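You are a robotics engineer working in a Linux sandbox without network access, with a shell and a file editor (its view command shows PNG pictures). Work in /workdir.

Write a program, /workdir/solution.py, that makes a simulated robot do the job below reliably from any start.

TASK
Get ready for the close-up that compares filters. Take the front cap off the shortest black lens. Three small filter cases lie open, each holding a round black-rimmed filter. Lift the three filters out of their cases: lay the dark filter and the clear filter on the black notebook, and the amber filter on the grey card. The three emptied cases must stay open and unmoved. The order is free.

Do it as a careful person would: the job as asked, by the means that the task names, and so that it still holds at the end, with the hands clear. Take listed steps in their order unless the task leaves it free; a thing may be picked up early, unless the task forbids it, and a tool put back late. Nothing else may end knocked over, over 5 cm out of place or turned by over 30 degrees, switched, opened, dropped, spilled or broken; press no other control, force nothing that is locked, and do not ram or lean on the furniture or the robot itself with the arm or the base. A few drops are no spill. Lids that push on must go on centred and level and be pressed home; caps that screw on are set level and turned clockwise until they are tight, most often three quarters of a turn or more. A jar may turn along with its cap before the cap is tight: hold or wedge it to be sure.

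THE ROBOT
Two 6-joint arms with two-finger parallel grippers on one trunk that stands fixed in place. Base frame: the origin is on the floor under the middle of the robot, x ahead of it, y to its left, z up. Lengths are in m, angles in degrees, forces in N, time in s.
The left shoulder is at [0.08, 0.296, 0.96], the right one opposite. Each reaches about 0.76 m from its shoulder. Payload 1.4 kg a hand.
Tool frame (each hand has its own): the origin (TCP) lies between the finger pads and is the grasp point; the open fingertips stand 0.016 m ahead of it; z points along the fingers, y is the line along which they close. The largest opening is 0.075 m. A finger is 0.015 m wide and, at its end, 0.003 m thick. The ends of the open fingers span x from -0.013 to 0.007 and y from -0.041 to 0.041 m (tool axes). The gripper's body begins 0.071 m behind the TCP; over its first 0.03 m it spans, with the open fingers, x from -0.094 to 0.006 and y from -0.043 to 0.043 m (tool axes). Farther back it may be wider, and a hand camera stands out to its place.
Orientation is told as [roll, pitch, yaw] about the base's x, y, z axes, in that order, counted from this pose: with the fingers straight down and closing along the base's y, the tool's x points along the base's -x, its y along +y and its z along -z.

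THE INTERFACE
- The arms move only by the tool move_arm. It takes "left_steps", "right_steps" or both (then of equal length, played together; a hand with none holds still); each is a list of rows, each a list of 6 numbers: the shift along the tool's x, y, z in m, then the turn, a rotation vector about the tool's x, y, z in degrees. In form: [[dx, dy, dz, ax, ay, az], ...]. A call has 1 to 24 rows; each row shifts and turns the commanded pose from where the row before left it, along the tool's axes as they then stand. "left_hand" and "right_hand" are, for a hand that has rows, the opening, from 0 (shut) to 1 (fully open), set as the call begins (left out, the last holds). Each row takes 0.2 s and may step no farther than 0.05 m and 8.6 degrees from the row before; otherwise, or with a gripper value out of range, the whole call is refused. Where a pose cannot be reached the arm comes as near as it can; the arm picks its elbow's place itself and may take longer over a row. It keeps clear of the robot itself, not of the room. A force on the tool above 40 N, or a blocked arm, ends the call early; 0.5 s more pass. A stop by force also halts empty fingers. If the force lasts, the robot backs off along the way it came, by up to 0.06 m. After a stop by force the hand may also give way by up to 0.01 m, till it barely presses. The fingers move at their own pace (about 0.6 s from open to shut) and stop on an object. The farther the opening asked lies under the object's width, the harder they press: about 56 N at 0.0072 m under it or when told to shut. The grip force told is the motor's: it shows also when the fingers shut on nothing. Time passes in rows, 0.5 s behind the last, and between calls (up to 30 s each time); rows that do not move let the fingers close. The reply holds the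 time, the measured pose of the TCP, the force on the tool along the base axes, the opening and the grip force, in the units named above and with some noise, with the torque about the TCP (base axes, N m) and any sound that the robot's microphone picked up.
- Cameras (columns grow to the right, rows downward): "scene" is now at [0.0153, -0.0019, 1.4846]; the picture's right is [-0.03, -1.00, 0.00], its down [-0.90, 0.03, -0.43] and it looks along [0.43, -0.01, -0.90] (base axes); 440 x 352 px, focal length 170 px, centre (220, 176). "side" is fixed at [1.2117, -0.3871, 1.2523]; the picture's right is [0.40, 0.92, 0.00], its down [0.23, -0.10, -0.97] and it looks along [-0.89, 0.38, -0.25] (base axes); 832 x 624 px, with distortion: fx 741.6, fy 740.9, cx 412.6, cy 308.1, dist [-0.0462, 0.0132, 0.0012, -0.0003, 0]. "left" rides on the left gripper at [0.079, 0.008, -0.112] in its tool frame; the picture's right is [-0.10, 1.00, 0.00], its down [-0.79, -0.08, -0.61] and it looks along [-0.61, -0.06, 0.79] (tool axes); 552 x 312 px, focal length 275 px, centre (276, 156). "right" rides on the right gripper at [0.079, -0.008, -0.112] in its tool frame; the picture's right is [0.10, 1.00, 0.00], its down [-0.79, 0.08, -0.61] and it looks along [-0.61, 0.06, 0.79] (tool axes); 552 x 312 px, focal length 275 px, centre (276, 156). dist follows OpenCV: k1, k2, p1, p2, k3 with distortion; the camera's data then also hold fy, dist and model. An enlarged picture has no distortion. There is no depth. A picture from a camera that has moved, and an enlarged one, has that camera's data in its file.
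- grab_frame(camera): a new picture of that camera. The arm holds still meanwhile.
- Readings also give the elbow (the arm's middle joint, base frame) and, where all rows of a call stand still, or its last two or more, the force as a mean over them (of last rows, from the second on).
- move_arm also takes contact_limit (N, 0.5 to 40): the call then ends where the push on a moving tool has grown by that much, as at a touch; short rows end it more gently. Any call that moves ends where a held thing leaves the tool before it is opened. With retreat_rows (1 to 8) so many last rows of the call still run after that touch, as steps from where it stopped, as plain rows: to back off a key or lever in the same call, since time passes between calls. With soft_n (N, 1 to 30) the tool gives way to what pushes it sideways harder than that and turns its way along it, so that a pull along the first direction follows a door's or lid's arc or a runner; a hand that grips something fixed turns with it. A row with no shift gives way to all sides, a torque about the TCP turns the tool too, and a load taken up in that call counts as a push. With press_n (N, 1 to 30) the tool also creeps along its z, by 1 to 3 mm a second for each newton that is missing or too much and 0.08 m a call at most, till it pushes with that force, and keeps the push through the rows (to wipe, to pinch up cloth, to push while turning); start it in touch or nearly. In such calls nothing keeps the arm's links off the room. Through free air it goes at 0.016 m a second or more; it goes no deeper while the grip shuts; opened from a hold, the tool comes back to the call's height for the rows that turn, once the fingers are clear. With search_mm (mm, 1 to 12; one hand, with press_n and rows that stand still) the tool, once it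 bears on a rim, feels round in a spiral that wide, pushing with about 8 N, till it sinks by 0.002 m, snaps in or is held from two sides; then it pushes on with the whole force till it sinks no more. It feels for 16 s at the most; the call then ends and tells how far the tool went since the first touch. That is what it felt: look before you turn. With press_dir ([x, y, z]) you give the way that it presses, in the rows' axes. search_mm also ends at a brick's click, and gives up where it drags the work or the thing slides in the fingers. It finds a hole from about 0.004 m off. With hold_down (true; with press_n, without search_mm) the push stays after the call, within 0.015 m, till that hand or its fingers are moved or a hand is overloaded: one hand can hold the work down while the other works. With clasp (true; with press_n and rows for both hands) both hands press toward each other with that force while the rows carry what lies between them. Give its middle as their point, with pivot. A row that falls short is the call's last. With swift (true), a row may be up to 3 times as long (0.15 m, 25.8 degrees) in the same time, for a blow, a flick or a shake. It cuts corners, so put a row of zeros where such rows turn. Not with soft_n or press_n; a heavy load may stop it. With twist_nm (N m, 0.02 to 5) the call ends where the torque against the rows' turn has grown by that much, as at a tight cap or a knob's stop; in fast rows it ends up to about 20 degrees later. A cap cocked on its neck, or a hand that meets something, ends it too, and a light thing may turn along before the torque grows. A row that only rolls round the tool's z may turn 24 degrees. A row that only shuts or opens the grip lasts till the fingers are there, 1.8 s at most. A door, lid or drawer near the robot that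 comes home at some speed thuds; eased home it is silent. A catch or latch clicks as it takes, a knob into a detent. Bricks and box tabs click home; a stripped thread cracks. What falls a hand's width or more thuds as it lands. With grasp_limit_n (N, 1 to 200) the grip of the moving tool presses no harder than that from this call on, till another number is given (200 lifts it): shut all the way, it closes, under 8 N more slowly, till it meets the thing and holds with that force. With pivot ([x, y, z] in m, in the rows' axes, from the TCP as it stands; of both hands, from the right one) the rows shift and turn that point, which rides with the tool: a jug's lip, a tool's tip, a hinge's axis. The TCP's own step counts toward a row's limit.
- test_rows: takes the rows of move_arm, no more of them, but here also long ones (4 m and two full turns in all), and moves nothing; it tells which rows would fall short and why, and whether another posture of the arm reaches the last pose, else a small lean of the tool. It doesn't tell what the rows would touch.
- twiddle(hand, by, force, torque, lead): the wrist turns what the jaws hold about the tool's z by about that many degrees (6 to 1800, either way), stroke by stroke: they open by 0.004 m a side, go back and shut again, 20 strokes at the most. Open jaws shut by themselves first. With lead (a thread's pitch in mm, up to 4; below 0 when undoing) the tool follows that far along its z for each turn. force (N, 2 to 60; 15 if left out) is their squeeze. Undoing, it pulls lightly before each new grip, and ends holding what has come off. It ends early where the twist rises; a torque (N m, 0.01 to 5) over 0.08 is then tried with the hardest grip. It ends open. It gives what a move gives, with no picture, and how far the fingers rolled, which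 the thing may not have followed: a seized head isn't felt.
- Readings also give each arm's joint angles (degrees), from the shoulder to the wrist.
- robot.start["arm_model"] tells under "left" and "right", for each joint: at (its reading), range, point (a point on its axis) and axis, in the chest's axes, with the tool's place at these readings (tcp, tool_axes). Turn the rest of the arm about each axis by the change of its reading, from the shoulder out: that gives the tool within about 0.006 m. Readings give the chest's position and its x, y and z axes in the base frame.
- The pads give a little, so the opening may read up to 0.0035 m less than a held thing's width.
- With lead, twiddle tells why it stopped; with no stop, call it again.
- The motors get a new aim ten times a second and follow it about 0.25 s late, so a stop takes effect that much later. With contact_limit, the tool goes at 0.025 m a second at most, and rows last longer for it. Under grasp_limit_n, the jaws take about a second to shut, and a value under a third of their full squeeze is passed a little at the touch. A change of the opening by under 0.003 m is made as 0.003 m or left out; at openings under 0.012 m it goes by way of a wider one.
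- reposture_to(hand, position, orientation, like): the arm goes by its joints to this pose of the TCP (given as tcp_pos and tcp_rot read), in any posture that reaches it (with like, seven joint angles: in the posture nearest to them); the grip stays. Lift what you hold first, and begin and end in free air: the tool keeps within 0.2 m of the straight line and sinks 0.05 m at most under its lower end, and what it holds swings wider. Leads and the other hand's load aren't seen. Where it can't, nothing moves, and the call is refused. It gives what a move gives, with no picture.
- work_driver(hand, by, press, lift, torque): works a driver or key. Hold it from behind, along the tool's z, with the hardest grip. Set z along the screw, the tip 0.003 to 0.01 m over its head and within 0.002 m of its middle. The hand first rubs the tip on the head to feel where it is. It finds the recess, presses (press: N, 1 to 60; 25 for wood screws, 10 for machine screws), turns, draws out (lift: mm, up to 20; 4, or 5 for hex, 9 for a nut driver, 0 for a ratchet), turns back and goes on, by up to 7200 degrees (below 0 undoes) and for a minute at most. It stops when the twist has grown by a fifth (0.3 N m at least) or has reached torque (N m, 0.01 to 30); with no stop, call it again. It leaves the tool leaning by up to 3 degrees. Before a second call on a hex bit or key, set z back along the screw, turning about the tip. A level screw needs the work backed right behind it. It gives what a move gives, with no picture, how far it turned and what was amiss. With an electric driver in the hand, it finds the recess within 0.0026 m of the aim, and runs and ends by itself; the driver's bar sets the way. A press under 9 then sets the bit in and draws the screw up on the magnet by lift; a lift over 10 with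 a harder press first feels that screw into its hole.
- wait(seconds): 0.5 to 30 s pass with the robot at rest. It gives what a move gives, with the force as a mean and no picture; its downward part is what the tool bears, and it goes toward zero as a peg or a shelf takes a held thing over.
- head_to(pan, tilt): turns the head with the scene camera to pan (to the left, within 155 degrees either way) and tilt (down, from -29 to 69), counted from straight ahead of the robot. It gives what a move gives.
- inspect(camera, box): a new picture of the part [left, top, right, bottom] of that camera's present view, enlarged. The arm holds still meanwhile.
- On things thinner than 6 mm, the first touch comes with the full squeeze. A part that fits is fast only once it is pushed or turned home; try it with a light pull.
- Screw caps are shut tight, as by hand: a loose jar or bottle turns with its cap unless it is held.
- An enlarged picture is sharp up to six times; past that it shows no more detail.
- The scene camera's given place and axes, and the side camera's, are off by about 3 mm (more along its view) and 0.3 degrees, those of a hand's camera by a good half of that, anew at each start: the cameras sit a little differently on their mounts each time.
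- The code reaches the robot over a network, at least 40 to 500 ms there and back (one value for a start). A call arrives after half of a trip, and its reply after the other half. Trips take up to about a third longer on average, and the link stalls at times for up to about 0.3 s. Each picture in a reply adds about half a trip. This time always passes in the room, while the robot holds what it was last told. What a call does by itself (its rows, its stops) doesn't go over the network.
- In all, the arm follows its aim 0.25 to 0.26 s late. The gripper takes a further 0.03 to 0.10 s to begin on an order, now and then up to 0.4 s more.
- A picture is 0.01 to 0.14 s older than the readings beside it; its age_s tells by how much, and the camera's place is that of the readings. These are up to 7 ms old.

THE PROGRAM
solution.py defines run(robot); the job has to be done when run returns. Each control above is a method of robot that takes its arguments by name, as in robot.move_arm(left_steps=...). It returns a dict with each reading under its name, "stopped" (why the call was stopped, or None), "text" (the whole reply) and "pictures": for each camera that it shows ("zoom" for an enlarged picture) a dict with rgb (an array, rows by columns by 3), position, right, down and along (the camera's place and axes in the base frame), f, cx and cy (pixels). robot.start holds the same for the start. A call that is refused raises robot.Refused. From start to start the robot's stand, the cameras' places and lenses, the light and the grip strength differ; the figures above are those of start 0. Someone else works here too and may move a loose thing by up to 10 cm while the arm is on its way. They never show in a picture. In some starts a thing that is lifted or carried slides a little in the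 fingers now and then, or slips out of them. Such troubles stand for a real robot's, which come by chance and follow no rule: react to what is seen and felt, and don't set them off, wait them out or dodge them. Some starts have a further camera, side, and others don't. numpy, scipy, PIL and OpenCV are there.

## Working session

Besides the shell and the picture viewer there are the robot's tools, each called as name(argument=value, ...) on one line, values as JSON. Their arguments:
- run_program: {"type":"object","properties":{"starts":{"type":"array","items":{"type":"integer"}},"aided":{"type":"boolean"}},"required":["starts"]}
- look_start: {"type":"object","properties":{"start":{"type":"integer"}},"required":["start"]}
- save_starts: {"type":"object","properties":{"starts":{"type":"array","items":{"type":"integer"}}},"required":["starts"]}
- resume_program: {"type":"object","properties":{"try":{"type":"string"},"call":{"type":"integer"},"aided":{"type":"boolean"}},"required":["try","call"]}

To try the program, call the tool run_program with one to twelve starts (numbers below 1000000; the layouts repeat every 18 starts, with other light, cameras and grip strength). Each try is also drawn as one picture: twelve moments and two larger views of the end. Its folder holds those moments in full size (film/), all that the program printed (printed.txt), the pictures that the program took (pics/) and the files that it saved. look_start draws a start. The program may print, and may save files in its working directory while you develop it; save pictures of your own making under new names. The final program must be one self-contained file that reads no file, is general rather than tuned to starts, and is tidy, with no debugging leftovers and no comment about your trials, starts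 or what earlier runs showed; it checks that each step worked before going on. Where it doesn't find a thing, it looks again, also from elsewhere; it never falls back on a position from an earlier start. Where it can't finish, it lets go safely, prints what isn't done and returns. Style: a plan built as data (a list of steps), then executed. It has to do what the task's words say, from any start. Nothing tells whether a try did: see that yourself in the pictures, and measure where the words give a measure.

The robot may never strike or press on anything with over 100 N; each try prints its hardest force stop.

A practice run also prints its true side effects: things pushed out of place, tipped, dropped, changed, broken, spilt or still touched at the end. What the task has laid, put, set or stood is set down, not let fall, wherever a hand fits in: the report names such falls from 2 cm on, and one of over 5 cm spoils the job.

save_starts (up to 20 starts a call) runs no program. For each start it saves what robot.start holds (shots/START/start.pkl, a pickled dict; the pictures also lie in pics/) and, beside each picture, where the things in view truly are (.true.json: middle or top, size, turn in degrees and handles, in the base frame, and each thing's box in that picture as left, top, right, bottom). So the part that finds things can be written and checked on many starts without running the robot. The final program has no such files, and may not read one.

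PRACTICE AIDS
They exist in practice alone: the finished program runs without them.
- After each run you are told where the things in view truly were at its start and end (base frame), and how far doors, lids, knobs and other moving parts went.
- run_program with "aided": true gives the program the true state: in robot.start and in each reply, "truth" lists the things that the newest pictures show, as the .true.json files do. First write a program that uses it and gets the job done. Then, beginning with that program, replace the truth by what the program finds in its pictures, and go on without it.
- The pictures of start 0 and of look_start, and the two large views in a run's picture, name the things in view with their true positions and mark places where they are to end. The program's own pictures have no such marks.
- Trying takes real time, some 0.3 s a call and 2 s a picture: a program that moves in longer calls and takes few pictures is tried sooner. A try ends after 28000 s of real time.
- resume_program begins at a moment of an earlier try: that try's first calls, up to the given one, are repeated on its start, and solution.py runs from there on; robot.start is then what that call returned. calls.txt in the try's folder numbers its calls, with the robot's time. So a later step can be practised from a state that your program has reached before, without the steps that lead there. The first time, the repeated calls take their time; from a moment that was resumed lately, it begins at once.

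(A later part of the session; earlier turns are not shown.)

```bash
cd /workdir; cat dev/p3.py
```

```text
# ---------------------------------------------------------------------------- what is where

@dataclass
class Memory:
    """Where each disc was last seen off the lens, and which discs the fingers have been at."""
    last_seen: dict = field(default_factory=dict)
    handled: set = field(default_factory=set)


class Table:
    """Everything found on the table, gathered from one or more maps."""

    UNDERSIDE = np.vstack([lathe((radius, 0))[::2, :2] for radius in (1, 5, 10, 15, 21, 27)])
    SLOPES = np.array(sorted(itertools.product(np.linspace(-0.4, 0.4, 41), repeat=2), key=np.linalg.norm))

    def __init__(self, memory):
        self.memory = memory
        self.boards, self.cases, self.lens, self.discs = {}, [], None, {}
        self.rims, self.bare = [], None

    def things(self, but=None):
        loose = [disc for name, disc in self.discs.items() if name != but and is_loose(disc)]
        return [*self.boards.values(), *self.cases, *filter(None, [self.lens]), *loose]

    def level(self, points):
        """The height of the boards, of the cases or else of the table at the points."""
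        ledges = [(thing.inside(points) > 0) * thing.shape.ledge for thing in (*self.boards.values(), *self.cases)]
        return TABLE_HEIGHT + np.max([np.zeros(len(points)), *ledges], 0)

    def lying_at(self, point):
        """A disc as it would lie over that point: as low as it can, leaning on an edge if need be."""
        heights = (self.level(point[:2] + self.UNDERSIDE) - self.SLOPES @ self.UNDERSIDE.T).max(1)
        lowest = np.argmax(heights < heights.min() + 0.1 * MM)
        slope = self.SLOPES[lowest]
        seats = [Thing(EMPTY_CASE, case.pos, case.rot) for case in self.cases if apart(case.pos, point) < 68 * MM]
        return Thing(LOOSE_FILTER, np.r_[point[:2], heights[lowest]], turn([slope[1], -slope[0], 0]),
                     min(seats, key=lambda seat: apart(seat.pos, point), default=None))

    def highest(self, points, within, but):
        """The top of the highest thing that comes so near to the points."""
        return max([thing.top for thing in self.things(but) if thing.inside(points).max() > -within],
                   default=TABLE_HEIGHT)

    def add(self, chart):
        if len(self.cases) < len(FILTERS):
            self.cases += [case for case in chart.find_cases()
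                           if all(apart(case.pos, other.pos) > 0.05 for other in self.cases)]
        for name in BOARDS:
            board = self.boards.get(name) or chart.find_board(name, [thing.corners for thing in self.things()])
            if board:
                self.boards[name] = board
        self.lens = self.lens or chart.find_lens([thing.corners for thing in self.things()])
        for pixel in chart.find_rims():
            self.add_rim(chart, pixel)
        if self.bare is None:
            self.bare = chart.bare_spots()
        self.name_discs()

    def add_rim(self, chart, pixel):
        if self.lens and depth_in(pixel[None], chart.project(self.lens.corners)) > 10:
            return
        disc = self.lying_at(chart.point(pixel, DISC_HEIGHT))
        disc = self.lying_at(chart.point(pixel, disc.pos[2] - TABLE_HEIGHT + DISC_HEIGHT / 2))
        ground = CASE_FLOOR if is_over_seat(disc) else chart.colour(pixel, 36, 40)
        if all(apart(disc.pos, other.pos) > 25 * MM for other, _ in self.rims):
            self.rims.append((disc, disc_kinds(chart.colour(pixel, 3, 20), ground)))

    def name_discs(self):
        """Tell which rim is which disc, by colour and by where each disc was last seen."""
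        last_seen = self.memory.last_seen

        def cost(name, rim):
            if rim is None:
                return 2.5 if name in last_seen or name != CAP else 0.0
            disc, kinds = rim
            strayed = apart(disc.pos, last_seen[name]) if name in last_seen else 0.1
            return 1.5 * (name not in kinds) + min(strayed, 0.4) / 0.3

        names = FILTERS + (CAP,)
        best = min(itertools.permutations(self.rims[:5] + [None] * len(names), len(names)),
                   key=lambda rims: sum(map(cost, names, rims)))
        discs = {name: rim[0] for name, rim in zip(names, best) if rim}
        if CAP in discs:
            discs[CAP] = replace(discs[CAP], shape=LOOSE_CAP)
        elif self.lens:
            discs[CAP] = Thing(LOOSE_CAP, self.lens.pos + UP * CAPPED_LENS.ledge, seat=Thing(BARREL, self.lens.pos))
        self.discs = {name: disc.seated() if is_over_seat(disc) and name not in self.memory.handled else disc
                      for name, disc in discs.items()}

    def missing(self):
        lacking = [name for name in (*BOARDS, *FILTERS) if name not in {**self.boards, **self.discs}]
        lacking += ["a case"] * (len(self.cases) < len(FILTERS)) + ["the lens"] * (self.lens is None)
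        return lacking + [CAP] * (CAP in self.memory.last_seen and CAP in self.discs and is_on_lens(self.discs[CAP]))

    def room(self, point, name, onto):
        """The gap that a disc laid at the point has to other things and to the edge of its board."""
        board = self.boards.get(onto)
        gaps = [thing.inside(point)[0] * (1 if thing is board else -1) for thing in self.things(but=name)]
        return min(gaps, default=0.0) - DISC_RADIUS


def is_loose(disc):
    return disc.shape in (LOOSE_FILTER, LOOSE_CAP)


def is_over_seat(disc):
    return disc.seat is not None and apart(disc.pos, disc.seat.pos) < 10 * MM


def is_on_lens(disc):
    return (disc.seat or disc).shape in (BARREL, CAPPED_LENS)


def charts(rig):
    """Maps of the table from one viewpoint after another: the head first, then the hands."""
    for pan, tilt in ((0, 52), (10, 60)):
        rig.call("head_to", pan=pan, tilt=tilt)
        whole = rig.picture("scene")
        tiles = [block((330, 740), (y - 190, y + 190), (0,)) + UP * TABLE_HEIGHT for y in (-370, 0, 370)]
        chart = TableMap([rig.zoom("scene", whole.box_round(tile)) for tile in tiles], TABLE_HEIGHT)
        yield chart
    for arm in rig.arms:
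        with suppress(Trouble):
            arm.move(arm.chain.leaned(hand_rot(0, 0), np.array([0.30, arm.sign * 0.22, TRAVEL_HEIGHT + 0.04])))
        view, fingers = rig.picture(arm.side), arm.own_solids()
        arm.park()
        yield TableMap([chart.align(view)], TABLE_HEIGHT, [view.project(solid) for solid in fingers])


def survey(rig, memory):
    """Move the arms out of the way and look until everything is found or no viewpoint is left."""
    for arm in rig.arms:
        arm.park()
    table = Table(memory)
    for chart in charts(rig):
        table.add(chart)
        dbg("SURVEY", {k[:5]: (d.pos / MM, turn_vector(d.rot)[:2] / DEG, "LS"[d.seat is not None]) if is_loose(d) else d.pos[:2] / MM for k, d in table.discs.items()}, {k: (d.pos / MM, round(d.yaw / DEG)) for k, d in table.boards.items()}, [c.pos[:2] / MM for c in table.cases], [k for _, k in table.rims], table.missing())  #DBG
        if not table.missing():
            break
    memory.last_seen.update({name: disc.pos for name, disc in table.discs.items() if not is_on_lens(disc)})
    return table


# ---------------------------------------------------------------------------- choosing how to hold

# Places of TIP ahead of, to the left of and above the face of a disc, or the foot of the lens.
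LOOK_FROM = np.array([-35, 0, 45]) * MM
CAP_LOOK_FROM = np.array([-55, 0, 21]) * MM
BARREL_LOOK_FROM = np.array([-80, 0, 58]) * MM
BARREL_NEAR = np.array([-46, 0, 35]) * MM
BARREL_GRIP = np.array([-19, 0, 35]) * MM
# Two hands fit at the lens only if they lean this far apart; lower down the hand camera forbids it.
CAP_LEAN, BARREL_LEAN, GREATEST_LEAN = 55 * DEG, 58 * DEG, 46 * DEG
# Only in a case's corners do the fingertips pass its walls and get well down the filter's rim.
CASE_DIAGONAL = 48 * DEG


@dataclass
class Hold:
    """Which arm takes a thing, with what lean and heading of the fingers.

    tilt and offset tell how the room shows in the arm's readings there.
    """
    arm: Arm
    lean: float
    heading: float
    tilt: np.ndarray = None
    offset: np.ndarray = None

    @property
    def lay_lean(self):
        return min(self.lean, GREATEST_LEAN)

    def stance(self, thing, place):
        """The hand's pose with TIP at a place by the thing."""
        frame = tilt_of(thing.rot) @ turn(UP * self.heading)
        return frame @ hand_rot(0, self.lean), thing.pos + frame @ place

    def off_stance(self, thing, place):
        """How far the hand is off that pose: ahead, to the left, above, and in roll."""
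        frame = tilt_of(thing.rot) @ turn(UP * self.heading)
        (rot, tip), (now_rot, now_tip) = self.stance(thing, place), self.arm.pose()
        return np.r_[(now_tip - tip) @ frame, turn_vector(now_rot @ rot.T) @ frame[:, 0]]


def lens_gap(table, rot, tip):
    """How near the hand comes to the lens at that pose."""
    if table.lens is None:
        return np.inf
    points = HAND_POINTS @ rot.T + tip - table.lens.pos
    return np.maximum(np.hypot(points[:, 0], points[:, 1]) - LENS_RADIUS, points[:, 2] - CAPPED_LENS.top).min()


def finger_cost(table, disc, frame):
    """How much the disc's surroundings keep fingers that head that way from getting down its rim."""
    if disc.shape is CASED_FILTER or is_over_seat(disc):
        skew = np.arccos(abs(frame[:, 1] @ (disc.seat or disc).rot[:, 1]))
        return max(abs(skew - CASE_DIAGONAL) - 4 * DEG, 0) / (6 * DEG)
    points = disc.pos + block((-5, 3, 11), (-39, -33, 33, 39), (0,)) @ frame.T
    crowded = any(np.linalg.norm((points - other.pos)[:, :2], axis=1).min() < DISC_RADIUS + 2 * MM
                  for other in table.discs.values() if apart(other.pos, disc.pos) > 20 * MM)
    return 3 * crowded + max((table.level(points) - points[:, 2]).max(), 0) / (1.5 * MM)


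def best_heading(table, arm, lean, disc):
    """The cost and heading of the best way to bring the fingers down round a disc."""
    tip, tilt = disc.pos + UP * disc.shape.ledge, tilt_of(disc.rot)
    outward = np.arctan2(*(tip - arm.chain.points[0])[1::-1])
    options = []
    for heading in outward + np.arange(-70, 71, 5) * DEG:
        gap = lens_gap(table, tilt @ hand_rot(heading, lean), tip)
        if gap > 5 * MM:
            options.append((abs(heading - outward) / (60 * DEG) + max(15 * MM - gap, 0) / (8 * MM)
                            + finger_cost(table, disc, tilt @ turn(UP * heading)), heading))
    for cost, heading in sorted(options)[:10]:
        rot = hand_rot(heading, lean)
        if all(arm.chain.reaches(each, tip + UP * 40 * MM, 12 * DEG) for each in (rot, tilt @ rot)):
            return cost, heading
    return np.inf, outward


def rank_spots(table, arm, lean, spots):
    """The spots at which that arm can lay a disc, each with its cost, the handiest first."""
    costs = [best_heading(table, arm, lean, Thing(LOOSE_FILTER, spot))[0] + apart(spot, spots[0]) / (35 * MM)
             for spot in spots]
    return [(costs[k], spots[k]) for k in np.argsort(costs) if costs[k] < np.inf]


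def choose_hold(rig, table, disc, spots):
    """The handiest way to take the disc that also lets it be laid at one of the spots."""
    best = np.inf, None
    arms = sorted(rig.arms, key=lambda arm: -arm.sign * disc.pos[1])
    for arm, lean in itertools.product(arms, np.arange(8, 45, 4) * DEG):
        cost, heading = best_heading(table, arm, lean, disc)
        cost += lean / (8 * DEG)
        if cost < best[0]:
            cost += min([there for there, _ in rank_spots(table, arm, lean, spots)], default=np.inf)
            best = min(best, (cost, Hold(arm, lean, heading, arm.tilt, arm.offset)), key=lambda pair: pair[0])
    if best[1] is None:
        raise Trouble("no arm reaches both the disc and its place")
    return best[1]


def choose_pair(rig, lens):
    """Holds for the cap and for the barrel, as nearly face to face as the arms reach."""
    def most_inward(arm, lean, places):
        for heading in -arm.sign * np.arange(90, 0, -3) * DEG:
            hold = Hold(arm, lean, heading, LEVEL, np.zeros(3))
            poses = [hold.stance(lens, place + further * MM * turn(UP * heading)[0])
                     for place in places for further in (0, 12)]
            if all(arm.chain.reaches(*pose) for pose in poses):
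                break
        return hold

    high = UP * (TRAVEL_HEIGHT - TABLE_HEIGHT)
    pairs = [(most_inward(one, CAP_LEAN, [high, CAP_LOOK_FROM + UP * lens.shape.top]),
              most_inward(other, BARREL_LEAN, [BARREL_GRIP, BARREL_LOOK_FROM, BARREL_LOOK_FROM * (1 - UP) + high]))
             for one, other in itertools.permutations(rig.arms)]
    cap, barrel = max(pairs, key=lambda pair: abs(pair[0].heading - pair[1].heading)
                      + 10 * DEG * (pair[0].arm.sign * lens.pos[1] > 0))
    dbg("PAIR", [[round(h.heading / DEG) for h in pair] for pair in pairs])  #DBG
    if abs(cap.heading - barrel.heading) < 140 * DEG:
        raise Trouble("the two hands cannot meet at the lens")
    return cap, barrel


def spread_out(points, count):
    """The first so many points that keep a distance from each other."""
    chosen = []
    for point in points:
        if all(apart(point, other) > 25 * MM for other in chosen):
            chosen.append(point)
        if len(chosen) == count:
            break
    return chosen


def table_spots(table, name, near):
    """Bare places for a disc, the nearest first."""
    points = sorted(table.bare, key=lambda point: apart(point, near))
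    return spread_out((point for point in points if table.room(point, name, "table") > 20 * MM), 20)


def board_spots(table, step):
    """Free places on the step's board, the wished one first."""
    board = table.boards[step.onto]
    grid = sorted(itertools.product(np.arange(-72, 73, 6) * MM, np.arange(-36, 37, 6) * MM),
                  key=lambda xy: apart(xy, (step.along, 0)))
    points = (board.pos + board.rot @ [x, y, board.shape.top] for x, y in grid)
    return spread_out((point for point in points if table.room(point, step.disc, step.onto) > 16 * MM), 6)


# ---------------------------------------------------------------------------- taking and laying

def locate(view, fingers, guess, reach, spread, riders=()):
    """The thing at the pose within reach at which its outline fits the picture."""
    shape = guess.shape
    outline = Outline(view, view.edge_image(guess.pos, is_loose(guess)), shape.solids, fingers, shape.usable, riders)
    square = shape in (CASED_FILTER, EMPTY_CASE)
    rot, pos, support = outline.search(guess.rot, guess.pos, [*spread, 6 * DEG if square else 1e-5], reach)
    dbg("  sight", pos / MM, turn_vector(rot) / DEG, round(support, 2))  #DBG
    SIGHTS.append((len(LOG), view.eye, outline.points(rot, pos)[0] @ rot.T + pos, (guess.pos, guess.rot), is_loose(guess), pos, rot, support))  #DBG
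    if support < (0.5 if square else 0.35):
        raise Trouble("the hand camera does not find it where it was")
    return Thing(shape, pos, rot, guess.seat)


def sight(arm, guess, reach, tilt_spread):
    """Where the hand camera sees a thing that is within reach of the guess, in the arm's readings.

    A disc on a seat takes its distance from the seat's larger outline.
    """
    corners = np.vstack([thing.corners for thing in (guess, guess.seat) if thing])
    view = arm.look_at(np.vstack([corners + (reach + 3 * MM) * side for side in (*LEVEL[:2], *-LEVEL[:2])]))
    fingers, spread = arm.own_solids(), [10 * MM] * 3 + [tilt_spread] * 2
    if guess.seat is None:
        return locate(view, fingers, guess, reach, spread)
    cover = (lathe((33, -1), (33, 9)) @ guess.rot.T + guess.pos - guess.seat.pos) @ guess.seat.rot
    seat = locate(view, fingers, guess.seat, reach, spread, [cover])
    guess = guess.moved(seat.rot @ guess.seat.rot.T, guess.seat.pos, seat.pos)
    return locate(view, fingers, guess, reach, [4 * MM, 4 * MM, 0.3 * MM, tilt_spread, tilt_spread])


def approach(hold, thing, place):
    """Bring the open hand over everything else to a place by the thing, and find the thing from there."""
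    arm, guess = hold.arm, thing.moved(hold.tilt, thing.pos, thing.pos + hold.offset)
    rot, tip = hold.stance(guess, place)
    arm.grip(FULL_OPENING)
    arm.move(arm.chain.leaned(rot, np.r_[tip[:2], max(tip[2], TRAVEL_HEIGHT)]), arm.chain.leaned(rot, tip))
    return sight(arm, guess, 25 * MM, 3.5 * DEG)


def settle(hold, seen, place, tolerance):
    """Steer by the hand camera until the hand stands at a place by the thing."""
    for tries in range(7):
        hold.arm.sink_to(*hold.stance(seen, place + UP * (8 * MM if tries == 0 else 0)))
        seen = sight(hold.arm, seen, 6 * MM, 1.5 * DEG)
        off = hold.off_stance(seen, place)
        dbg(" hover", off / [MM, MM, MM, DEG])  #DBG
        if (abs(off) < np.array(tolerance) * (1 + tries / 8)).all():
            return seen
    raise Trouble("the hand does not settle by it")


def close_on(hold, seen, force):
    """Lower the fingers round the disc and shut them. Returns the disc as it was last seen.

    They come to rest on the ledge beside it, or stop level with its underside if it lies askew on a seat.
    """
    arm, shape = hold.arm, seen.shape
    rest = np.array([np.interp(hold.lean / DEG, [10, 25, 55], [-2.5, -1.0, 1.0]) * MM, 0, shape.ledge + PAD_REACH])
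    hover = rest * (1 - UP) + [-1 * MM, 0, shape.top + 8 * MM]
    play = shape.opening / 2 - DISC_RADIUS
    beyond = -2 * MM if seen.seat else 4 * MM
    for narrowest in np.array([57.5, 57.5, 57, 55.5]) * MM:
        arm.grip(shape.opening)
        seen = settle(hold, seen, hover, [2 * MM, 0.4 * (play + MM), 4 * MM, 0.7 * DEG])
        arm.touch_down(hold.stance(seen, rest)[1], seen.rot[:, 2], beyond)
        off = hold.off_stance(seen, rest)[:3]
        dbg(" rest", hold.off_stance(seen, rest) / [MM, MM, MM, DEG])  #DBG
        with suppress(Trouble): sight(arm, seen, 3 * MM, 0.7 * DEG)  #DBG
        if (abs(off[:2]) < [4 * MM, play]).all() and off[2] < (shape.top - shape.ledge) / 2 + 0.5 * MM:
            arm.grip(DISC_GRIP, force)
            state(arm, " shut")  #DBG
            if arm.holds_disc() and arm.width > narrowest:
                arm.relax()
                return seen
        hover[:2] -= np.clip(off[:2] / 2, -1.5 * MM, 1.5 * MM)
        arm.let_go()
        arm.grip(FULL_OPENING)
        seen = sight(arm, seen, 10 * MM, 1.5 * DEG)
    raise Trouble("the fingers do not close on its rim")


def take(hold, disc):
    """Grip the disc by its rim. Returns the height of TIP over the disc's underside."""
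    arm = hold.arm
    look_from, force = (CAP_LOOK_FROM, CAP_FORCE) if is_on_lens(disc) else (LOOK_FROM, GRIP_FORCE)
    seen = approach(hold, disc, look_from + UP * disc.shape.top)
    if seen.seat:
        ray = (seen.face - arm.eye) / np.linalg.norm(seen.face - arm.eye)
        dbg("  astray", np.linalg.norm(np.cross(ray, seen.seated().face - seen.face)) / MM)  #DBG
        if np.linalg.norm(np.cross(ray, seen.seated().face - seen.face)) < 2 * MM:
            seen, disc = seen.seated(), disc.seated()
    seen = close_on(hold, seen, force)
    base, mapped = seen.seat or seen, disc.seat or disc
    hold.offset = base.pos - mapped.pos
    if not is_loose(base):
        hold.tilt = tilt_of(base.rot)
        if not is_on_lens(disc):
            arm.tilt, arm.offset = hold.tilt, hold.offset
    return (arm.tip - seen.face) @ seen.rot[:, 2] + DISC_HEIGHT


def grip_barrel(hold, lens):
    """Grip the lens from the side. It is nearly as wide as the jaws, so they stop short of its middle."""
    arm = hold.arm
    seen = approach(hold, Thing(BARREL, lens.pos), BARREL_LOOK_FROM)
    seen = settle(hold, seen, BARREL_NEAR, [5 * MM, 2.5 * MM, 5 * MM, 1.5 * DEG])
    for short in np.array([17, 8, 0, 0, 0, 0]) * MM:
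        arm.shift(hold.stance(seen, BARREL_GRIP - [short, 0, 0])[1] - arm.tip, pace=5 * MM)
        seen = sight(arm, seen, 4 * MM, 0.7 * DEG)
        off = hold.off_stance(seen, BARREL_GRIP)
        dbg(" in", off / [MM, MM, MM, DEG])  #DBG
        if (abs(off[:3]) < np.array([2.5, 2, 5]) * MM).all():
            break
    arm.relax()
    arm.grip(0, BARREL_FORCE)
    state(arm, " barrel")  #DBG
    if arm.width < 64 * MM or arm.read("finger_force") < 3:
        raise Trouble("the fingers do not close on the barrel")


def pull_off(cap, barrel, lens):
    """The cap clings harder than the lens weighs: hold the lens down and pull ever more firmly."""
    lifter, holder = cap.arm, barrel.arm
    try:
        grip_barrel(barrel, lens)
        (cap_rot, cap_tip), (barrel_rot, barrel_tip) = lifter.pose(), holder.pose()
        for force in np.arange(2, 14, 1.5):
            holder.push(barrel_rot, barrel_tip, -UP * (force + 1))
            lifter.push(cap_rot, cap_tip + UP * min(force * 2 * MM, 12 * MM), UP * force)
            state(lifter, f" pull {force} {(lifter.tip - cap_tip) / MM} {(holder.tip - barrel_tip) / MM}")  #DBG
            if (lifter.tip - cap_tip - np.maximum(holder.tip - barrel_tip, 0))[2] > 12 * MM:
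                return
        lifter.move((cap_rot, cap_tip))
        raise Trouble("it does not come off")
    finally:
        if "side" in lifter.rig.robot.start["pictures"]: lifter.rig.zoom("side", lifter.rig.picture("side").box_round(lens.pos + block((-100, 100), (-130, 130), (0, 200))))  #DBG
        holder.relax()
        holder.grip(FULL_OPENING)
        holder.shift(turn(UP * barrel.heading) @ [-60 * MM, 0, 15 * MM], pace=20 * MM)
        holder.park()


def carry(table, hold, name, grip_height, spot):
    """Bring the held disc to just over the spot, no higher than the things on the way demand."""
    arm = hold.arm
    _, heading = best_heading(table, arm, hold.lay_lean, Thing(LOOSE_FILTER, spot))
    way = np.linspace(arm.tip - hold.offset, spot, 30)
    height = table.highest(way, DISC_RADIUS + 12 * MM, name) + 14 * MM + grip_height + hold.offset[2]
    for _ in range(3):
        if arm.tip[2] < height - 2 * MM:
            arm.shift(UP * (height - arm.tip[2] + 4 * MM), pace=8 * MM)
            state(arm, " up")  #DBG
    if not arm.holds_disc():
        raise Trouble("it slipped out of the fingers")
    tip = arm.aim[1]
    arm.move((hold.tilt @ hand_rot(hold.heading, hold.lean), tip),
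             (hold.tilt @ hand_rot(heading, hold.lay_lean), np.r_[(spot + hold.offset)[:2], tip[2]]), pace=18 * MM)
    hold.heading, hold.lean = heading, hold.lay_lean
    state(arm, " over")  #DBG
    if not arm.holds_disc():
        raise Trouble("it slipped out of the fingers")


def ground_is_right(table, hold, spot, onto):
    """Whether the hand camera sees the board, or else bare wood, all round the spot."""
    arm = hold.arm
    view = arm.rig.picture(arm.side)
    if onto in table.boards:
        board = table.boards[onto]
        half = board.shape.solids[0].max(0) - [15 * MM, 15 * MM, 0]
        grid = np.array(list(itertools.product(np.linspace(-1, 1, 25), np.linspace(-1, 1, 25), [1]))) * half
        points = grid @ board.rot.T + board.pos
        points = points[np.linalg.norm(points - spot, axis=1) < 0.09]
    else:
        points = spot + np.vstack([lathe((radius, 0)) for radius in (10, 20, 30, 38)])
    pixels = view.project(spot + hold.offset + (points - spot) @ hold.tilt.T)
    visible = view.margin(pixels) > 2
    for solid in arm.own_solids() + [lathe((37, -10), (37, 8)) @ hold.tilt.T + arm.tip]:
        visible &= depth_in(pixels, view.project(solid)) < -4
    wood = is_wood(sample(cv2.GaussianBlur(against_wood(view.rgb), (0, 0), 1.0), pixels))[visible]
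    wrong = wood if onto in table.boards else ~wood
    dbg(" ground", wrong.sum(), "of", len(wrong))  #DBG
    return wrong.sum() <= 0.08 * len(wrong)


def release(arm, floor):
    """Set what is held down by touch and let go of it."""
    for _ in range(3):
        with suppress(Trouble):
            if arm.holds_disc():
                arm.touch_down(np.r_[arm.tip[:2], floor], UP, 35 * MM)
            break
    arm.let_go()


def fetch(rig, table, step):
    """Take the step's disc and lay it in its place, or on the bare table if that place has gone."""
    disc, last_seen = table.discs[step.disc], table.memory.last_seen
    spare = table_spots(table, step.disc, disc.pos)
    wished = board_spots(table, step) if step.onto in BOARDS else spare
    hold, barrel = choose_pair(rig, table.lens) if is_on_lens(disc) else (choose_hold(rig, table, disc, wished), None)
    arm, grip_height = hold.arm, 0.0
    places = [(spot, step.onto) for _, spot in rank_spots(table, arm, hold.lay_lean, wished)[:1]]
    if not places:
        raise Trouble("there is no place for it within reach")
    places += [(spot, "table") for _, spot in rank_spots(table, arm, hold.lay_lean, spare)
               if apart(spot, places[0][0]) > 50 * MM][:3]
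    dbg("FETCH", step.disc, arm.side, round(hold.lean / DEG), round(hold.heading / DEG), places[0][0] / MM)  #DBG
    try:
        table.memory.handled.add(step.disc)
        grip_height = take(hold, disc)
        if barrel:
            pull_off(hold, barrel, table.lens)
        last_seen[step.disc] = disc.pos
        for spot, onto in places:
            carry(table, hold, step.disc, grip_height, spot)
            if ground_is_right(table, hold, spot, onto):
                break
    finally:
        here = arm.tip - hold.offset
        if step.disc in last_seen and apart(here, disc.pos) > 20 * MM and grip_height:
            last_seen[step.disc] = here
        if arm.holds_disc():
            release(arm, table.highest(here, DISC_RADIUS, step.disc) + hold.offset[2] + grip_height)


# ---------------------------------------------------------------------------- the plan

@dataclass
class Step:
    """Lay a disc on a board, so far along it from its middle, or on the bare table."""
    disc: str
    onto: str
    along: float = 0.0


PLAN = [Step(CAP, "table"),
        Step(AMBER, "grey card"),
        Step(CLEAR, "notebook", 44 * MM),
        Step(DARK, "notebook", -44 * MM)]
TRIES = 4


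def is_in_view(table, step):
    return step.disc in table.discs and (step.onto == "table" or step.onto in table.boards)


def is_done(table, step):
    if not is_in_view(table, step):
        return False
    disc = table.discs[step.disc]
    return is_loose(disc) and table.room(disc.pos, step.disc, step.onto) > -1 * MM


def work(rig):
    memory = Memory()
    table = survey(rig, memory)
    for step in PLAN * 2:
        for _ in range(TRIES):
            if is_done(table, step) or not is_in_view(table, step):
                break
            try:
                fetch(rig, table, step)
            except Trouble as trouble:
                print(f"{step.disc}: {trouble}")
                dbg("TROUBLE", trouble)  #DBG
            table = survey(rig, memory)
    for step in PLAN:
        if not is_done(table, step):
            print(f"Not done: the {step.disc} is not seen lying on the {step.onto}.")


def run(robot):
    rig = Rig(robot)
    try:
        work(rig)
    except Trouble as trouble:
        print(f"Not done: {trouble}")
    finally:  #DBG
        dump()  #DBG
```

```bash
cd /workdir; ls dev runs runs/028*; cat dev/build.sh dev/show.sh dev/ed.py; cat dev/alone.py dev/grips.py dev/gstat.py dev/ov.py
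```

```text
dev:
alone.py
base.py
build.sh
dbg.py
ed.py
grips.py
gstat.py
kin.py
kinds.py
maps.py
mk6.sh
mont.py
mont2.py
off.py
oor.py
ov.py
p1.py
p1_old.py
p2.py
p2_old.py
p3.py
p3_old.py
raw.py
shape.py
show.sh
slips.py
two.py
two2.py
vis.py
x1.py
x2.py
x3.py
x4.py
x5.py
x6.py
x8.py

runs:
002_start1
003_start0
004_start0
005_start0
006_start1
006_start11
006_start2
006_start4
006_start5
007_start0
008_start0
008_start1
008_start2
009_start0
010_start0
011_start0
012_start0
013_start1
013_start2
013_start3
014_start0
014_start2
014_start4
014_start5
014_start6
014_start7
015_start5
016_start5
017_start5
018_start0
019_start1
019_start5
019_start6
019_start7
020_start7
021_start7
022_start7
023_start0
023_start4
023_start5
024_start0
024_start2
024_start4
024_start5
025_start1
025_start3
025_start6
026_start0
026_start2
026_start4
026_start5
027_start1
027_start2
028_start0
028_start2
028_start4
028_start5

runs/028_start0:
calls.txt
dbg.txt
film
film.png
log.pkl
pics
printed.txt
sights.pkl
solution.py

runs/028_start2:
calls.txt
dbg.txt
film
film.png
log.pkl
pics
printed.txt
sights.pkl
solution.py

runs/028_start4:
calls.txt
dbg.txt
film
film.png
log.pkl
pics
printed.txt
sights.pkl
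solution.py

runs/028_start5:
calls.txt
dbg.txt
film
film.png
log.pkl
pics
printed.txt
sights.pkl
solution.py
#!/bin/sh
cd /workdir
cat dev/p1.py dev/dbg.py dev/p2.py dev/p3.py > solution.py
python3 -c "import ast;ast.parse(open('solution.py').read())"
#!/bin/sh
grep -v "fingers \[\|  case \|  board \|  lens \|  rim " /workdir/runs/$1/dbg.txt | sed 's/array(//g; s/ 900.0//g; s/ filter//g' | cut -c1-${2:-150}
def sub(p, old, new):
    p='/workdir/dev/'+p+'.py'
    s=open(p).read(); assert s.count(old)==1,(p,old,s.count(old)); open(p,'w').write(s.replace(old,new))
exec(open('/workdir/dev/off.py').read())
import glob
rng=np.random.default_rng(0)
def poseof(r,side):
    roll,pitch,yaw=np.array(r[side+'_tcp_rot'])*DEG
    R=turn(UP*yaw)@turn([0,pitch,0])@turn([roll,0,0])@hand_rot(0,0); return R,r[side+'_tcp_pos']+R@TIP
def solids(r,side):
    rot,tip=poseof(r,side); w=r[side+'_gripper_width']
    return [s@rot.T+tip for s in both_fingers(FINGER_END,w)+both_fingers(FINGER_ROOT,w)+[HAND_BODY]]
def sightings(d):
    S=pickle.load(open(d+'/sights.pkl','rb')); L=pickle.load(open(d+'/log.pkl','rb'))
    for k,eye,pts,_,loose,pos,rot,sup in S:
        side=L[k-1][1]['camera']; r=[l[2] for l in L[:k] if 'left_tcp_pos' in l[2]][-1]
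        v=View.of(L[k-1][2]['pictures']['zoom']); v.eye=eye
        yield k,v,solids(r,side),poseof(r,side),loose,pos,rot,sup,pts
if __name__=='__main__':
  for d in sys.argv[1:]:
    E=[]
    for k,v,hid,(R,tip),loose,pos,rot,sup,pts in sightings(d):
        if loose or sup<0.7 or pts[:,2].max()-pos[2]>0.03: continue
        seat=pos+rot[:,2]*3*MM
        o=Outline(v,v.edge_image(seat,True),LOOSE_FILTER.solids,hid)
        g=seat+np.r_[rng.uniform(-5,5,2),rng.uniform(0,3)]*MM; gr=turn(np.r_[rng.uniform(-3,3,2),0]*DEG)@rot
        r2,p2,s2=o.fit(gr,o.slide(gr,g,12*MM),[6*MM]*3+[5*DEG]*2+[1e-5])
        left=R[:,1]-rot[:,2]*(R[:,1]@rot[:,2]); left/=np.linalg.norm(left); F=np.c_[np.cross(left,rot[:,2]),left,rot[:,2]]
        E.append(np.r_[(p2+r2[:,2]*5*MM-seat-rot[:,2]*5*MM)@F/MM,(np.cross(rot[:,2],r2[:,2])@F)[:2]/DEG,s2*10])
    E=np.array(E); print(d,len(E),'med',np.median(E,0),'sd',E.std(0),'max',abs(E[:,:5]).max(0))
import sys,re
for d in sys.argv[1:]:
    cur=''
    for l in open(f'/workdir/runs/{d}/dbg.txt'):
        l=l.strip(); k=l.split(']')[0][1:]; b=l.split(']',1)[1].strip()
        if b.startswith('FETCH'): print(cur); cur=f'{d[4:]} [{k}] '+re.sub(r' \[.*','',b[6:]).replace(' filter','')
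        elif b.startswith('rest'): cur+=' |'+re.sub(r'\s+',' ',b[4:]); last=None
        elif re.match(r'(shut|up|over|down|pull)',b):
            m=re.search(r'w (\S+) (\S+)',b); w=float(m[1])*1e3
            if b.startswith('down') and float(m[2])<3: continue
            if last is None or abs(w-last)>.2 or b.startswith('over'): cur+=f' {b.split()[0]}:{w:.1f}'
            last=w
        elif b.startswith('TROUBLE'): cur+=' !! '+b[8:].replace('stopped','')[:70]
    print(cur)
# pose of TIP relative to the disc in the last sighting before each shut, and what became of the grip
import sys,pickle,re; runs=sys.argv[1:]; sys.argv=['x']
exec(open('/workdir/dev/p1.py').read())
np.set_printoptions(suppress=True,precision=1,linewidth=200,floatmode='fixed')
for d in runs:
    L=pickle.load(open(f'/workdir/runs/{d}/log.pkl','rb')); S=pickle.load(open(f'/workdir/runs/{d}/sights.pkl','rb'))
    for i,(c,a,r,t) in enumerate(L):
        side=[s for s in ('left','right') if 0<=a.get(s+"_hand",1)<0.72]
        if not side or a.get('grasp_limit_n')==35: continue
        side=side[0]; k,eye,pts,_,loose,pos,rot,sup=[s for s in S if s[0]<=i][-1]
        def pose(r):
            roll,pitch,yaw=np.array(r[side+'_tcp_rot'])*DEG
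            R=turn(UP*yaw)@turn([0,pitch,0])@turn([roll,0,0])@hand_rot(0,0); return R,r[side+'_tcp_pos']+R@TIP
        R,tip=pose([l[2] for l in L[:k] if 'time_s' in l[2]][-1]); R2,tip2=pose(r)
        up=rot[:,2]; left=R[:,1]-up*(R[:,1]@up); left/=np.linalg.norm(left); F=np.c_[np.cross(left,up),left,up]
        lean=np.arccos(-R[:,2]@up); off=(tip-pos)@F/MM; ray=lean+30*DEG
        ledge=(0 if loose else 63 if off[2]>40 else 5.9)+2.8
        path=0; last=tip2; fate='ok'; ws=[r[side+'_gripper_width']]
        for c2,a2,r2,_ in L[i+1:]:
            if side+'_hand' in a2: break
            if 'time_s' not in r2: continue
            p=pose(r2)[1]; path+=np.linalg.norm(p-last); last=p
            if r2[side+'_gripper_width']<.053 or r2[side+'_finger_force']<1.5: fate='LOST'; break
            if abs(r2[side+'_gripper_width']-ws[-1])>2e-4: ws.append(r2[side+'_gripper_width'])
        print(f"{d[:3]}.{d[9:]:3}[{i:3}] {side[0]} {'loose' if loose else 'cap  ' if off[2]>40 else 'cased'} lean {lean/DEG:.0f} a {off[0]:5.1f} y {off[1]:4.1f} z {off[2]-ledge:4.1f} a* {off[0]+(off[2]-ledge)*np.tan(min(ray,62*DEG)):5.1f} roll {np.arcsin(R[:,1]@up)/DEG:4.1f} shut {(tip2-tip)@F/MM} F {r[side+'_finger_force']:4.1f} {' '.join(f'{w*1e3:.1f}' for w in ws)} {fate} {path*100:.0f}cm")
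# overlay of logged sightings: python3 dev/ov.py RUN:idx ...
exec(open('/workdir/dev/off.py').read())
ims=[]; cache={}
for a in sys.argv[1:]:
    d,k=a.split(':'); k=int(k)
    if d not in cache: cache={d:(pickle.load(open(f'/workdir/runs/{d}/sights.pkl','rb')),pickle.load(open(f'/workdir/runs/{d}/log.pkl','rb')))}
    S,L=cache[d]; k=min(s[0] for s in S if s[0]>=k)
    v=View.of(L[k-1][2]['pictures']['zoom']); im=np.ascontiguousarray((255*(v.rgb/255)**.55).astype(np.uint8)[...,::-1]); txt=f'{d[4:]}:{k}'
    for s,c in zip([s for s in S if s[0]==k],[(0,0,255),(0,255,0)]):
        v.eye=s[1]; txt+=f' {s[7]:.2f}'
        for p in v.project(s[2]): cv2.circle(im,tuple(int(round(x)) for x in p),1,c,-1)
        if s[3] is not None: cv2.drawMarker(im,tuple(int(x) for x in v.project(s[3][0])),c,cv2.MARKER_CROSS,10)
    cv2.putText(im,txt,(3,14),0,.5,(255,0,0),1); ims.append(im)
if len(ims)%2: ims.append(ims[0]*0)
cv2.imwrite('/tmp/m.png',np.vstack([np.hstack(ims[i:i+2]) for i in range(0,len(ims),2)]))
```

```bash
cd /workdir; dev/show.sh 028_start5 170 | grep -n "FETCH\|down\|rest\|shut\|hover\|SHORT\|TROUBLE" | cut -c1-150 | head -130
```

```text
3:[9] FETCH front cap right 55 81 [490.0 -50.0]
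6:[16]  hover [ 6.7 -1.3  3.7  1.7]
8:[18]  hover [ 3.2  2.7 -1.0  0.2]
10:[20]  hover [ 0.9  0.3  1.8 -0.0]
11:[21]    down 11.2 w 0.063 0.1 tip [ 532.2 -119.1  981.4] lag [-0.3  1.3 -3.2] F [3.4, 0.0, 0.8]
12:[22]    down 6.4 w 0.063 0.1 tip [ 532.1 -119.3  976.6] lag [-0.4  1.1 -5.0] F [5.2, 1.1, 2.1]
13:[23]    down 4.8 w 0.063 0.2 tip [ 532.4 -119.0  975.0] lag [-0.0  1.3 -3.6] F [5.2, 0.9, 0.7]
14:[24]    down 2.7 w 0.063 0.0 tip [ 533.1 -118.8  972.9] lag [ 0.6  1.5 -2.7] F [10.7, -0.4, 1.7]
15:[25]    down -1.2 w 0.063 0.0 tip [ 532.9 -118.9  969.0] lag [ 0.4  1.4 -3.6] F [6.4, 0.0, 2.1]
16:[26]    down -1.7 w 0.0631 0.2 tip [ 533.8 -117.4  968.5] lag [ 1.3  2.9 -1.0] F [5.9, -1.5, 5.6]
17:[27]    down -1.5 w 0.0631 0.4 tip [ 534.1 -117.8  968.7] lag [1.6 2.5 2.1] F [8.0, 0.3, 3.7]
18:[27]  rest [ 1.0 -1.6 -1.5 -0.6]
22:[35]  hover [-0.3  0.5  4.0  1.2]
24:[37]  hover [-0.0 -0.8 -3.7  0.2]
25:[38]    down 5.6 w 0.063 0.1 tip [ 532.5 -118.9  976.0] lag [ 1.2  0.5 -6.5] F [11.7, -0.9, 2.6]
26:[39]    down 2.1 w 0.063 0.0 tip [ 532.1 -120.2  972.5] lag [ 0.9 -0.8 -7.0] F [7.1, 0.2, 2.0]
27:[40]    down -1.0 w 0.063 0.0 tip [ 531.8 -120.0  969.4] lag [ 0.5 -0.6 -7.1] F [6.1, 0.8, 1.5]
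28:[41]    down -1.2 w 0.063 0.1 tip [ 533.3 -119.3  969.1] lag [ 2.0 -0.0 -4.4] F [10.6, -0.9, 3.4]
29:[42]    down -1.4 w 0.063 0.1 tip [ 533.0 -117.3  968.9] lag [ 1.6  2.0 -1.6] F [10.4, -0.3, 4.4]
30:[42]  rest [ 1.3 -0.7 -1.4 -0.5]
32:[44]  shut w 0.0593 11.5 tip [ 532.7 -117.6  969.0] lag [ 1.4  1.7 -1.6] F [-1.1, 0.3, -0.3]
35:[51]  hover [ 4.5 -5.6 11.2 -0.0]
37:[53]  hover [ 3.0 -3.2  4.7  0.3]
39:[55]  hover [ 2.1 -0.3  1.0  0.1]
52:[79]    down 58.5 w 0.0593 11.9 tip [484.8 -45.9 965.7] lag [-0.5 -0.7  1.8] F [1.3, 1.1, 1.4]
53:[80]    down 20.8 w 0.0593 12.1 tip [484.7 -45.2 928.1] lag [-0.6 -0.1  4.1] F [0.2, 0.4, 1.5]
54:[81]    down 9.8 w 0.0593 12.3 tip [485.2 -45.5 917.1] lag [-0.1 -0.3  3.9] F [1.3, 1.1, 2.5]
55:[82]    down 7.7 w 0.0593 11.6 tip [485.8 -45.1 915.0] lag [0.5 0.0 4.8] F [0.2, 0.2, 2.0]
56:[83]    down 4.6 w 0.0593 12.2 tip [486.1 -44.7 911.9] lag [0.8 0.5 4.7] F [1.0, 0.8, 2.7]
57:[84]    down 2.9 w 0.0593 11.7 tip [486.3 -44.9 910.2] lag [1.0 0.2 6.0] F [-0.9, 1.1, 1.6]
58:[85]    down -0.3 w 0.0593 11.6 tip [485.6 -44.8 907.0] lag [0.3 0.3 5.8] F [0.8, -0.5, 1.5]
59:[86]    down -4.1 w 0.0593 11.5 tip [486.0 -44.3 903.2] lag [0.7 0.9 5.0] F [0.9, -0.2, 2.0]
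60:[87]    down -4.5 w 0.0593 11.8 tip [487.0 -44.1 902.8] lag [1.7 1.1 7.7] F [0.2, 0.8, 3.8]
61:[88]    down -5.7 w 0.0593 11.3 tip [487.3 -44.2 901.5] lag [2.0 1.0 9.4] F [0.4, 0.7, 4.5]
62:[89]    down -6.1 w 0.0593 11.9 tip [489.2 -44.0 901.2] lag [ 3.9  1.2 12.1] F [0.3, -0.7, 3.4]
63:[90]    down -6.5 w 0.0593 12.2 tip [490.5 -42.8 900.8] lag [ 5.2  2.4 14.7] F [-3.0, -2.8, 3.2]
65:[100] FETCH amber right 24 44 [ 544.1 -345.4  902.0]
68:[106]  hover [-0.9  3.1 -4.4  0.5]
70:[108]  hover [ 2.2  1.7 -0.5  0.0]
72:[110]  hover [0.1 1.2 1.2 0.1]
73:[111]    down 7.1 w 0.066 0.1 tip [ 561.8 -217.7  913.7] lag [-1.7 -0.3 -7.1] F [13.7, 1.6, 2.5]
74:[112]    down 3.9 w 0.066 0.0 tip [ 562.0 -218.5  910.3] lag [-1.4 -1.3 -7.4] F [7.0, -0.2, 1.2]
75:[113]    down 1.1 w 0.066 0.1 tip [ 562.2 -219.3  907.5] lag [-1.1 -2.2 -7.2] F [8.4, 1.3, 3.9]
76:[114]    down 1.1 w 0.066 0.0 tip [ 562.5 -218.4  907.6] lag [-0.8 -1.4 -4.2] F [7.2, 1.1, 2.0]
77:[115]    down 0.4 w 0.066 0.0 tip [ 562.4 -218.5  906.9] lag [-0.9 -1.6 -1.9] F [0.2, -0.1, 0.4]
78:[115]  rest [-0.8  0.8  0.4 -0.3]
80:[117]  shut w 0.0588 9.4 tip [ 562.6 -217.8  907.4] lag [-0.7 -0.9 -1.4] F [-0.3, 0.8, 0.3]
84:[122]    down 10.6 w 0.0593 4.5 tip [ 541.7 -336.7  916.9] lag [-1.6  2.3 -7.1] F [10.7, -1.1, 2.2]
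85:[123]    down 7.1 w 0.0593 4.3 tip [ 541.2 -336.5  913.4] lag [-2.1  2.5 -7.6] F [4.7, 0.7, 1.2]
86:[124]    down 5.9 w 0.0593 4.8 tip [ 541.8 -336.6  912.3] lag [-1.4  2.4 -5.8] F [4.1, 0.1, 1.4]
87:[125]    down 3.5 w 0.0593 4.4 tip [ 542.0 -336.8  909.9] lag [-1.3  2.2 -5.2] F [5.4, -0.2, 1.3]
88:[126]    down -0.8 w 0.0593 3.9 tip [ 541.1 -336.7  905.6] lag [-2.1  2.3 -6.5] F [-1.0, 0.5, -0.7]
89:[127]    down -0.7 w 0.0593 4.0 tip [ 542.8 -337.1  905.7] lag [-0.4  1.9 -3.4] F [3.6, 0.1, 1.6]
90:[128]    down -1.6 w 0.0593 3.6 tip [ 543.3 -337.0  904.8] lag [ 0.1  2.0 -1.3] F [7.7, 0.4, 4.0]
92:[138] FETCH clear left 32 -44 [590.3  96.9 913.0]
95:[144]  hover [-2.6 -4.0 20.6  0.4]
97:[146]  hover [ 4.3 -1.6 -4.3  0.1]
99:[148]  hover [ 1.4 -2.5 -3.5 -0.3]
101:[150]  hover [-0.3 -0.6 -3.3 -0.1]
102:[151]    down 3.6 w 0.066 0.0 tip [561.1 256.6 905.6] lag [-0.4 -3.6  0.8] F [3.1, -0.4, 1.2]
103:[152]    down 0.9 w 0.066 0.0 tip [561.1 257.0 902.9] lag [-0.2 -3.1  1.1] F [8.4, -0.3, 2.3]
104:[153]    down 0.3 w 0.066 0.1 tip [563.3 256.6 902.2] lag [ 2.3 -3.4  3.3] F [5.5, 0.5, 3.6]
105:[154]    down -0.2 w 0.0659 0.1 tip [564.7 256.9 901.6] lag [ 3.8 -3.0  5.7] F [6.0, 0.0, 4.1]
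106:[154]  rest [ 0.9  2.2 -0.2  0.6]
108:[156]  shut w 0.0621 7.4 tip [565.8 257.0 901.7] lag [ 4.9 -3.0  5.8] F [1.6, -1.1, 2.2]
111:[164]  hover [ 3.4 -1.4 16.2  2.0]
113:[166]  hover [ 4.1 -2.5 -0.2 -0.8]
115:[168]  hover [-1.8 -1.1 -6.0 -0.8]
117:[170]  hover [ 0.5  0.2 -0.9 -0.0]
118:[171]    down 4.8 w 0.066 0.2 tip [566.8 257.3 906.9] lag [-0.6 -2.9 -1.0] F [3.4, 0.1, 1.3]
119:[172]    down 1.9 w 0.066 0.1 tip [566.2 257.6 904.0] lag [-1.0 -2.5 -0.9] F [3.4, 0.5, -0.7]
120:[173]    down 0.7 w 0.066 0.0 tip [567.3 257.4 902.7] lag [ 0.3 -2.6  0.8] F [7.0, 0.2, 2.2]
121:[174]    down 0.3 w 0.066 0.0 tip [568.6 257.2 902.2] lag [ 1.8 -2.7  3.3] F [8.3, -0.1, 3.1]
122:[175]    down -0.1 w 0.066 0.4 tip [570.5 257.5 901.6] lag [ 3.9 -2.4  5.7] F [6.6, -0.1, 3.5]
123:[175]  rest [ 0.8  3.3 -0.1  0.8]
127:[183]  hover [ 0.7 -3.1  9.5 -0.1]
129:[185]  hover [1.5 0.3 6.2 0.2]
131:[187]  hover [ 2.3  0.8 -5.1 -1.7]
133:[189]  hover [ 1.0  1.9 -6.8 -0.0]
135:[191]  hover [-0.6  2.4  4.7 -0.4]
137:[193]  hover [-2.1  1.3  1.9 -0.0]
138:[194]    down 9.7 w 0.066 0.0 tip [565.7 256.4 911.8] lag [ 1.5 -0.7  3.5] F [2.1, 0.2, 1.2]
139:[195]    down 4.8 w 0.066 0.2 tip [564.2 256.0 907.0] lag [ 0.1 -1.1  1.7] F [2.4, 0.8, 1.3]
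140:[196]    down 2.5 w 0.066 0.0 tip [564.6 255.8 904.6] lag [ 0.7 -1.2  2.3] F [0.4, -0.7, 0.8]
141:[197]    down 0.1 w 0.066 0.1 tip [564.8 255.7 902.2] lag [ 1.1 -1.3  2.9] F [2.5, 0.4, 2.7]
142:[198]    down -0.8 w 0.066 0.1 tip [566.7 255.8 901.3] lag [ 3.1 -1.1  4.9] F [5.9, 0.6, 2.3]
143:[199]    down -0.9 w 0.066 0.1 tip [567.6 257.9 901.1] lag [4.3 1.0 7.8] F [10.1, 0.4, 3.7]
144:[199]  rest [-2.9  2.7 -0.9  0.9]
148:[207]  hover [-0.4  1.7 19.8  1.9]
150:[209]  hover [ 2.1 -2.1 -0.2 -1.2]
152:[211]  hover [ 2.1  1.3 -4.3 -1.1]
154:[213]  hover [-2.2  0.1 -1.8  0.6]
155:[214]    down 5.2 w 0.065 0.0 tip [568.7 252.8 906.3] lag [ 1.4 -1.4  0.3] F [5.7, -0.1, 2.1]
156:[215]    down 4.5 w 0.065 0.0 tip [569.1 252.5 905.5] lag [ 2.1 -1.6  2.5] F [3.6, 0.9, 2.1]
157:[216]    down 4.2 w 0.065 0.0 tip [571.9 252.5 905.1] lag [ 5.1 -1.5  5.0] F [6.0, 0.6, 3.8]
158:[217]    down 3.5 w 0.0649 0.1 tip [573.4 252.1 904.3] lag [ 6.8 -1.9  7.2] F [6.8, -0.2, 4.6]
159:[217]  rest [ 1.7 -0.5  3.5  1.9]
162:[222] TROUBLE the fingers do not close on its rim
164:[229] FETCH clear left 32 -45 [590.3  96.9 913.0]
169:[235]  hover [-1.3 -8.2 18.4  1.9]
171:[237]  hover [-0.7  0.8  5.1 -1.6]
173:[239]  hover [ 3.6  0.3 -9.8 -0.5]
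175:[241]  hover [ 3.1 -0.3 -1.5  0.4]
177:[243]  hover [ 0.6 -1.8 -6.5 -0.4]
179:[245]  hover [-9.3  2.8 10.0 -0.2]
181:[247]  hover [-0.6  2.1  5.8  0.4]
182:[248]    down 8.9 w 0.065 0.1 tip [581.0 251.5 908.5] lag [ 0.7 -1.3  5.4] F [1.2, 0.2, 1.8]
183:[249]    down 6.2 w 0.065 0.0 tip [581.0 252.3 905.8] lag [ 0.9 -0.5  5.7] F [7.0, -0.2, 2.0]
184:[250]    down 3.5 w 0.065 0.1 tip [581.5 252.2 903.2] lag [ 1.5 -0.6  6.0] F [1.3, -0.2, 3.1]
185:[251]    down 3.7 w 0.065 0.2 tip [581.7 251.4 903.4] lag [ 1.9 -1.2  9.2] F [5.4, 0.4, 3.8]
186:[252]    down 1.5 w 0.065 0.1 tip [582.0 251.4 901.1] lag [ 2.4 -1.2  9.9] F [3.4, 0.7, 2.4]
187:[253]    down 1.3 w 0.065 0.5 tip [584.0 250.9 900.8] lag [ 4.7 -1.7 12.6] F [5.8, 0.7, 3.9]
188:[254]    down 1.4 w 0.065 0.4 tip [585.1 252.0 900.8] lag [ 5.9 -0.6 15.6] F [8.6, 0.2, 6.9]
189:[254]  rest [0.9 5.6 1.4 1.1]
193:[262]  hover [ 0.3  0.5 14.5  0.2]
195:[264]  hover [ 3.3 -0.9 -3.9  0.9]
197:[266]  hover [ 2.8 -3.6  1.4 -0.0]
199:[268]  hover [-0.2  0.3 -2.2 -0.1]
200:[269]    down 5.0 w 0.065 0.1 tip [581.9 254.3 906.9] lag [ 1.1 -2.2  5.5] F [2.1, 0.2, 1.4]
201:[270]    down 1.3 w 0.065 0.1 tip [581.0 254.1 903.2] lag [ 0.4 -2.3  4.8] F [2.3, 0.2, 1.7]
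202:[271]    down 0.8 w 0.065 0.2 tip [582.9 254.3 902.7] lag [ 2.5 -2.1  7.2] F [4.5, 0.5, 2.8]
203:[272]    down 0.3 w 0.0649 0.1 tip [585.2 254.4 902.0] lag [ 5.0 -1.9  9.5] F [5.8, 0.7, 4.5]
204:[272]  rest [0.7 1.9 0.3 0.5]
206:[274]  shut w 0.0621 8.3 tip [585.6 254.3 902.0] lag [ 5.4 -2.0  9.5] F [5.3, 0.0, 3.2]
209:[282]  hover [-1.5 -0.1 10.4  0.3]
211:[284]  hover [ 4.0 -2.0 -1.8  0.8]
213:[286]  hover [ 3.1 -3.4 -1.3 -0.2]
215:[288]  hover [-0.8  1.1  0.5  0.0]
216:[289]    down 8.3 w 0.066 0.0 tip [585.2 255.1 910.5] lag [ 1.4 -2.4  7.6] F [0.6, -0.4, 1.3]
217:[290]    down 3.5 w 0.066 0.0 tip [584.4 254.8 905.7] lag [ 0.8 -2.6  5.8] F [1.3, -0.1, 1.0]
```

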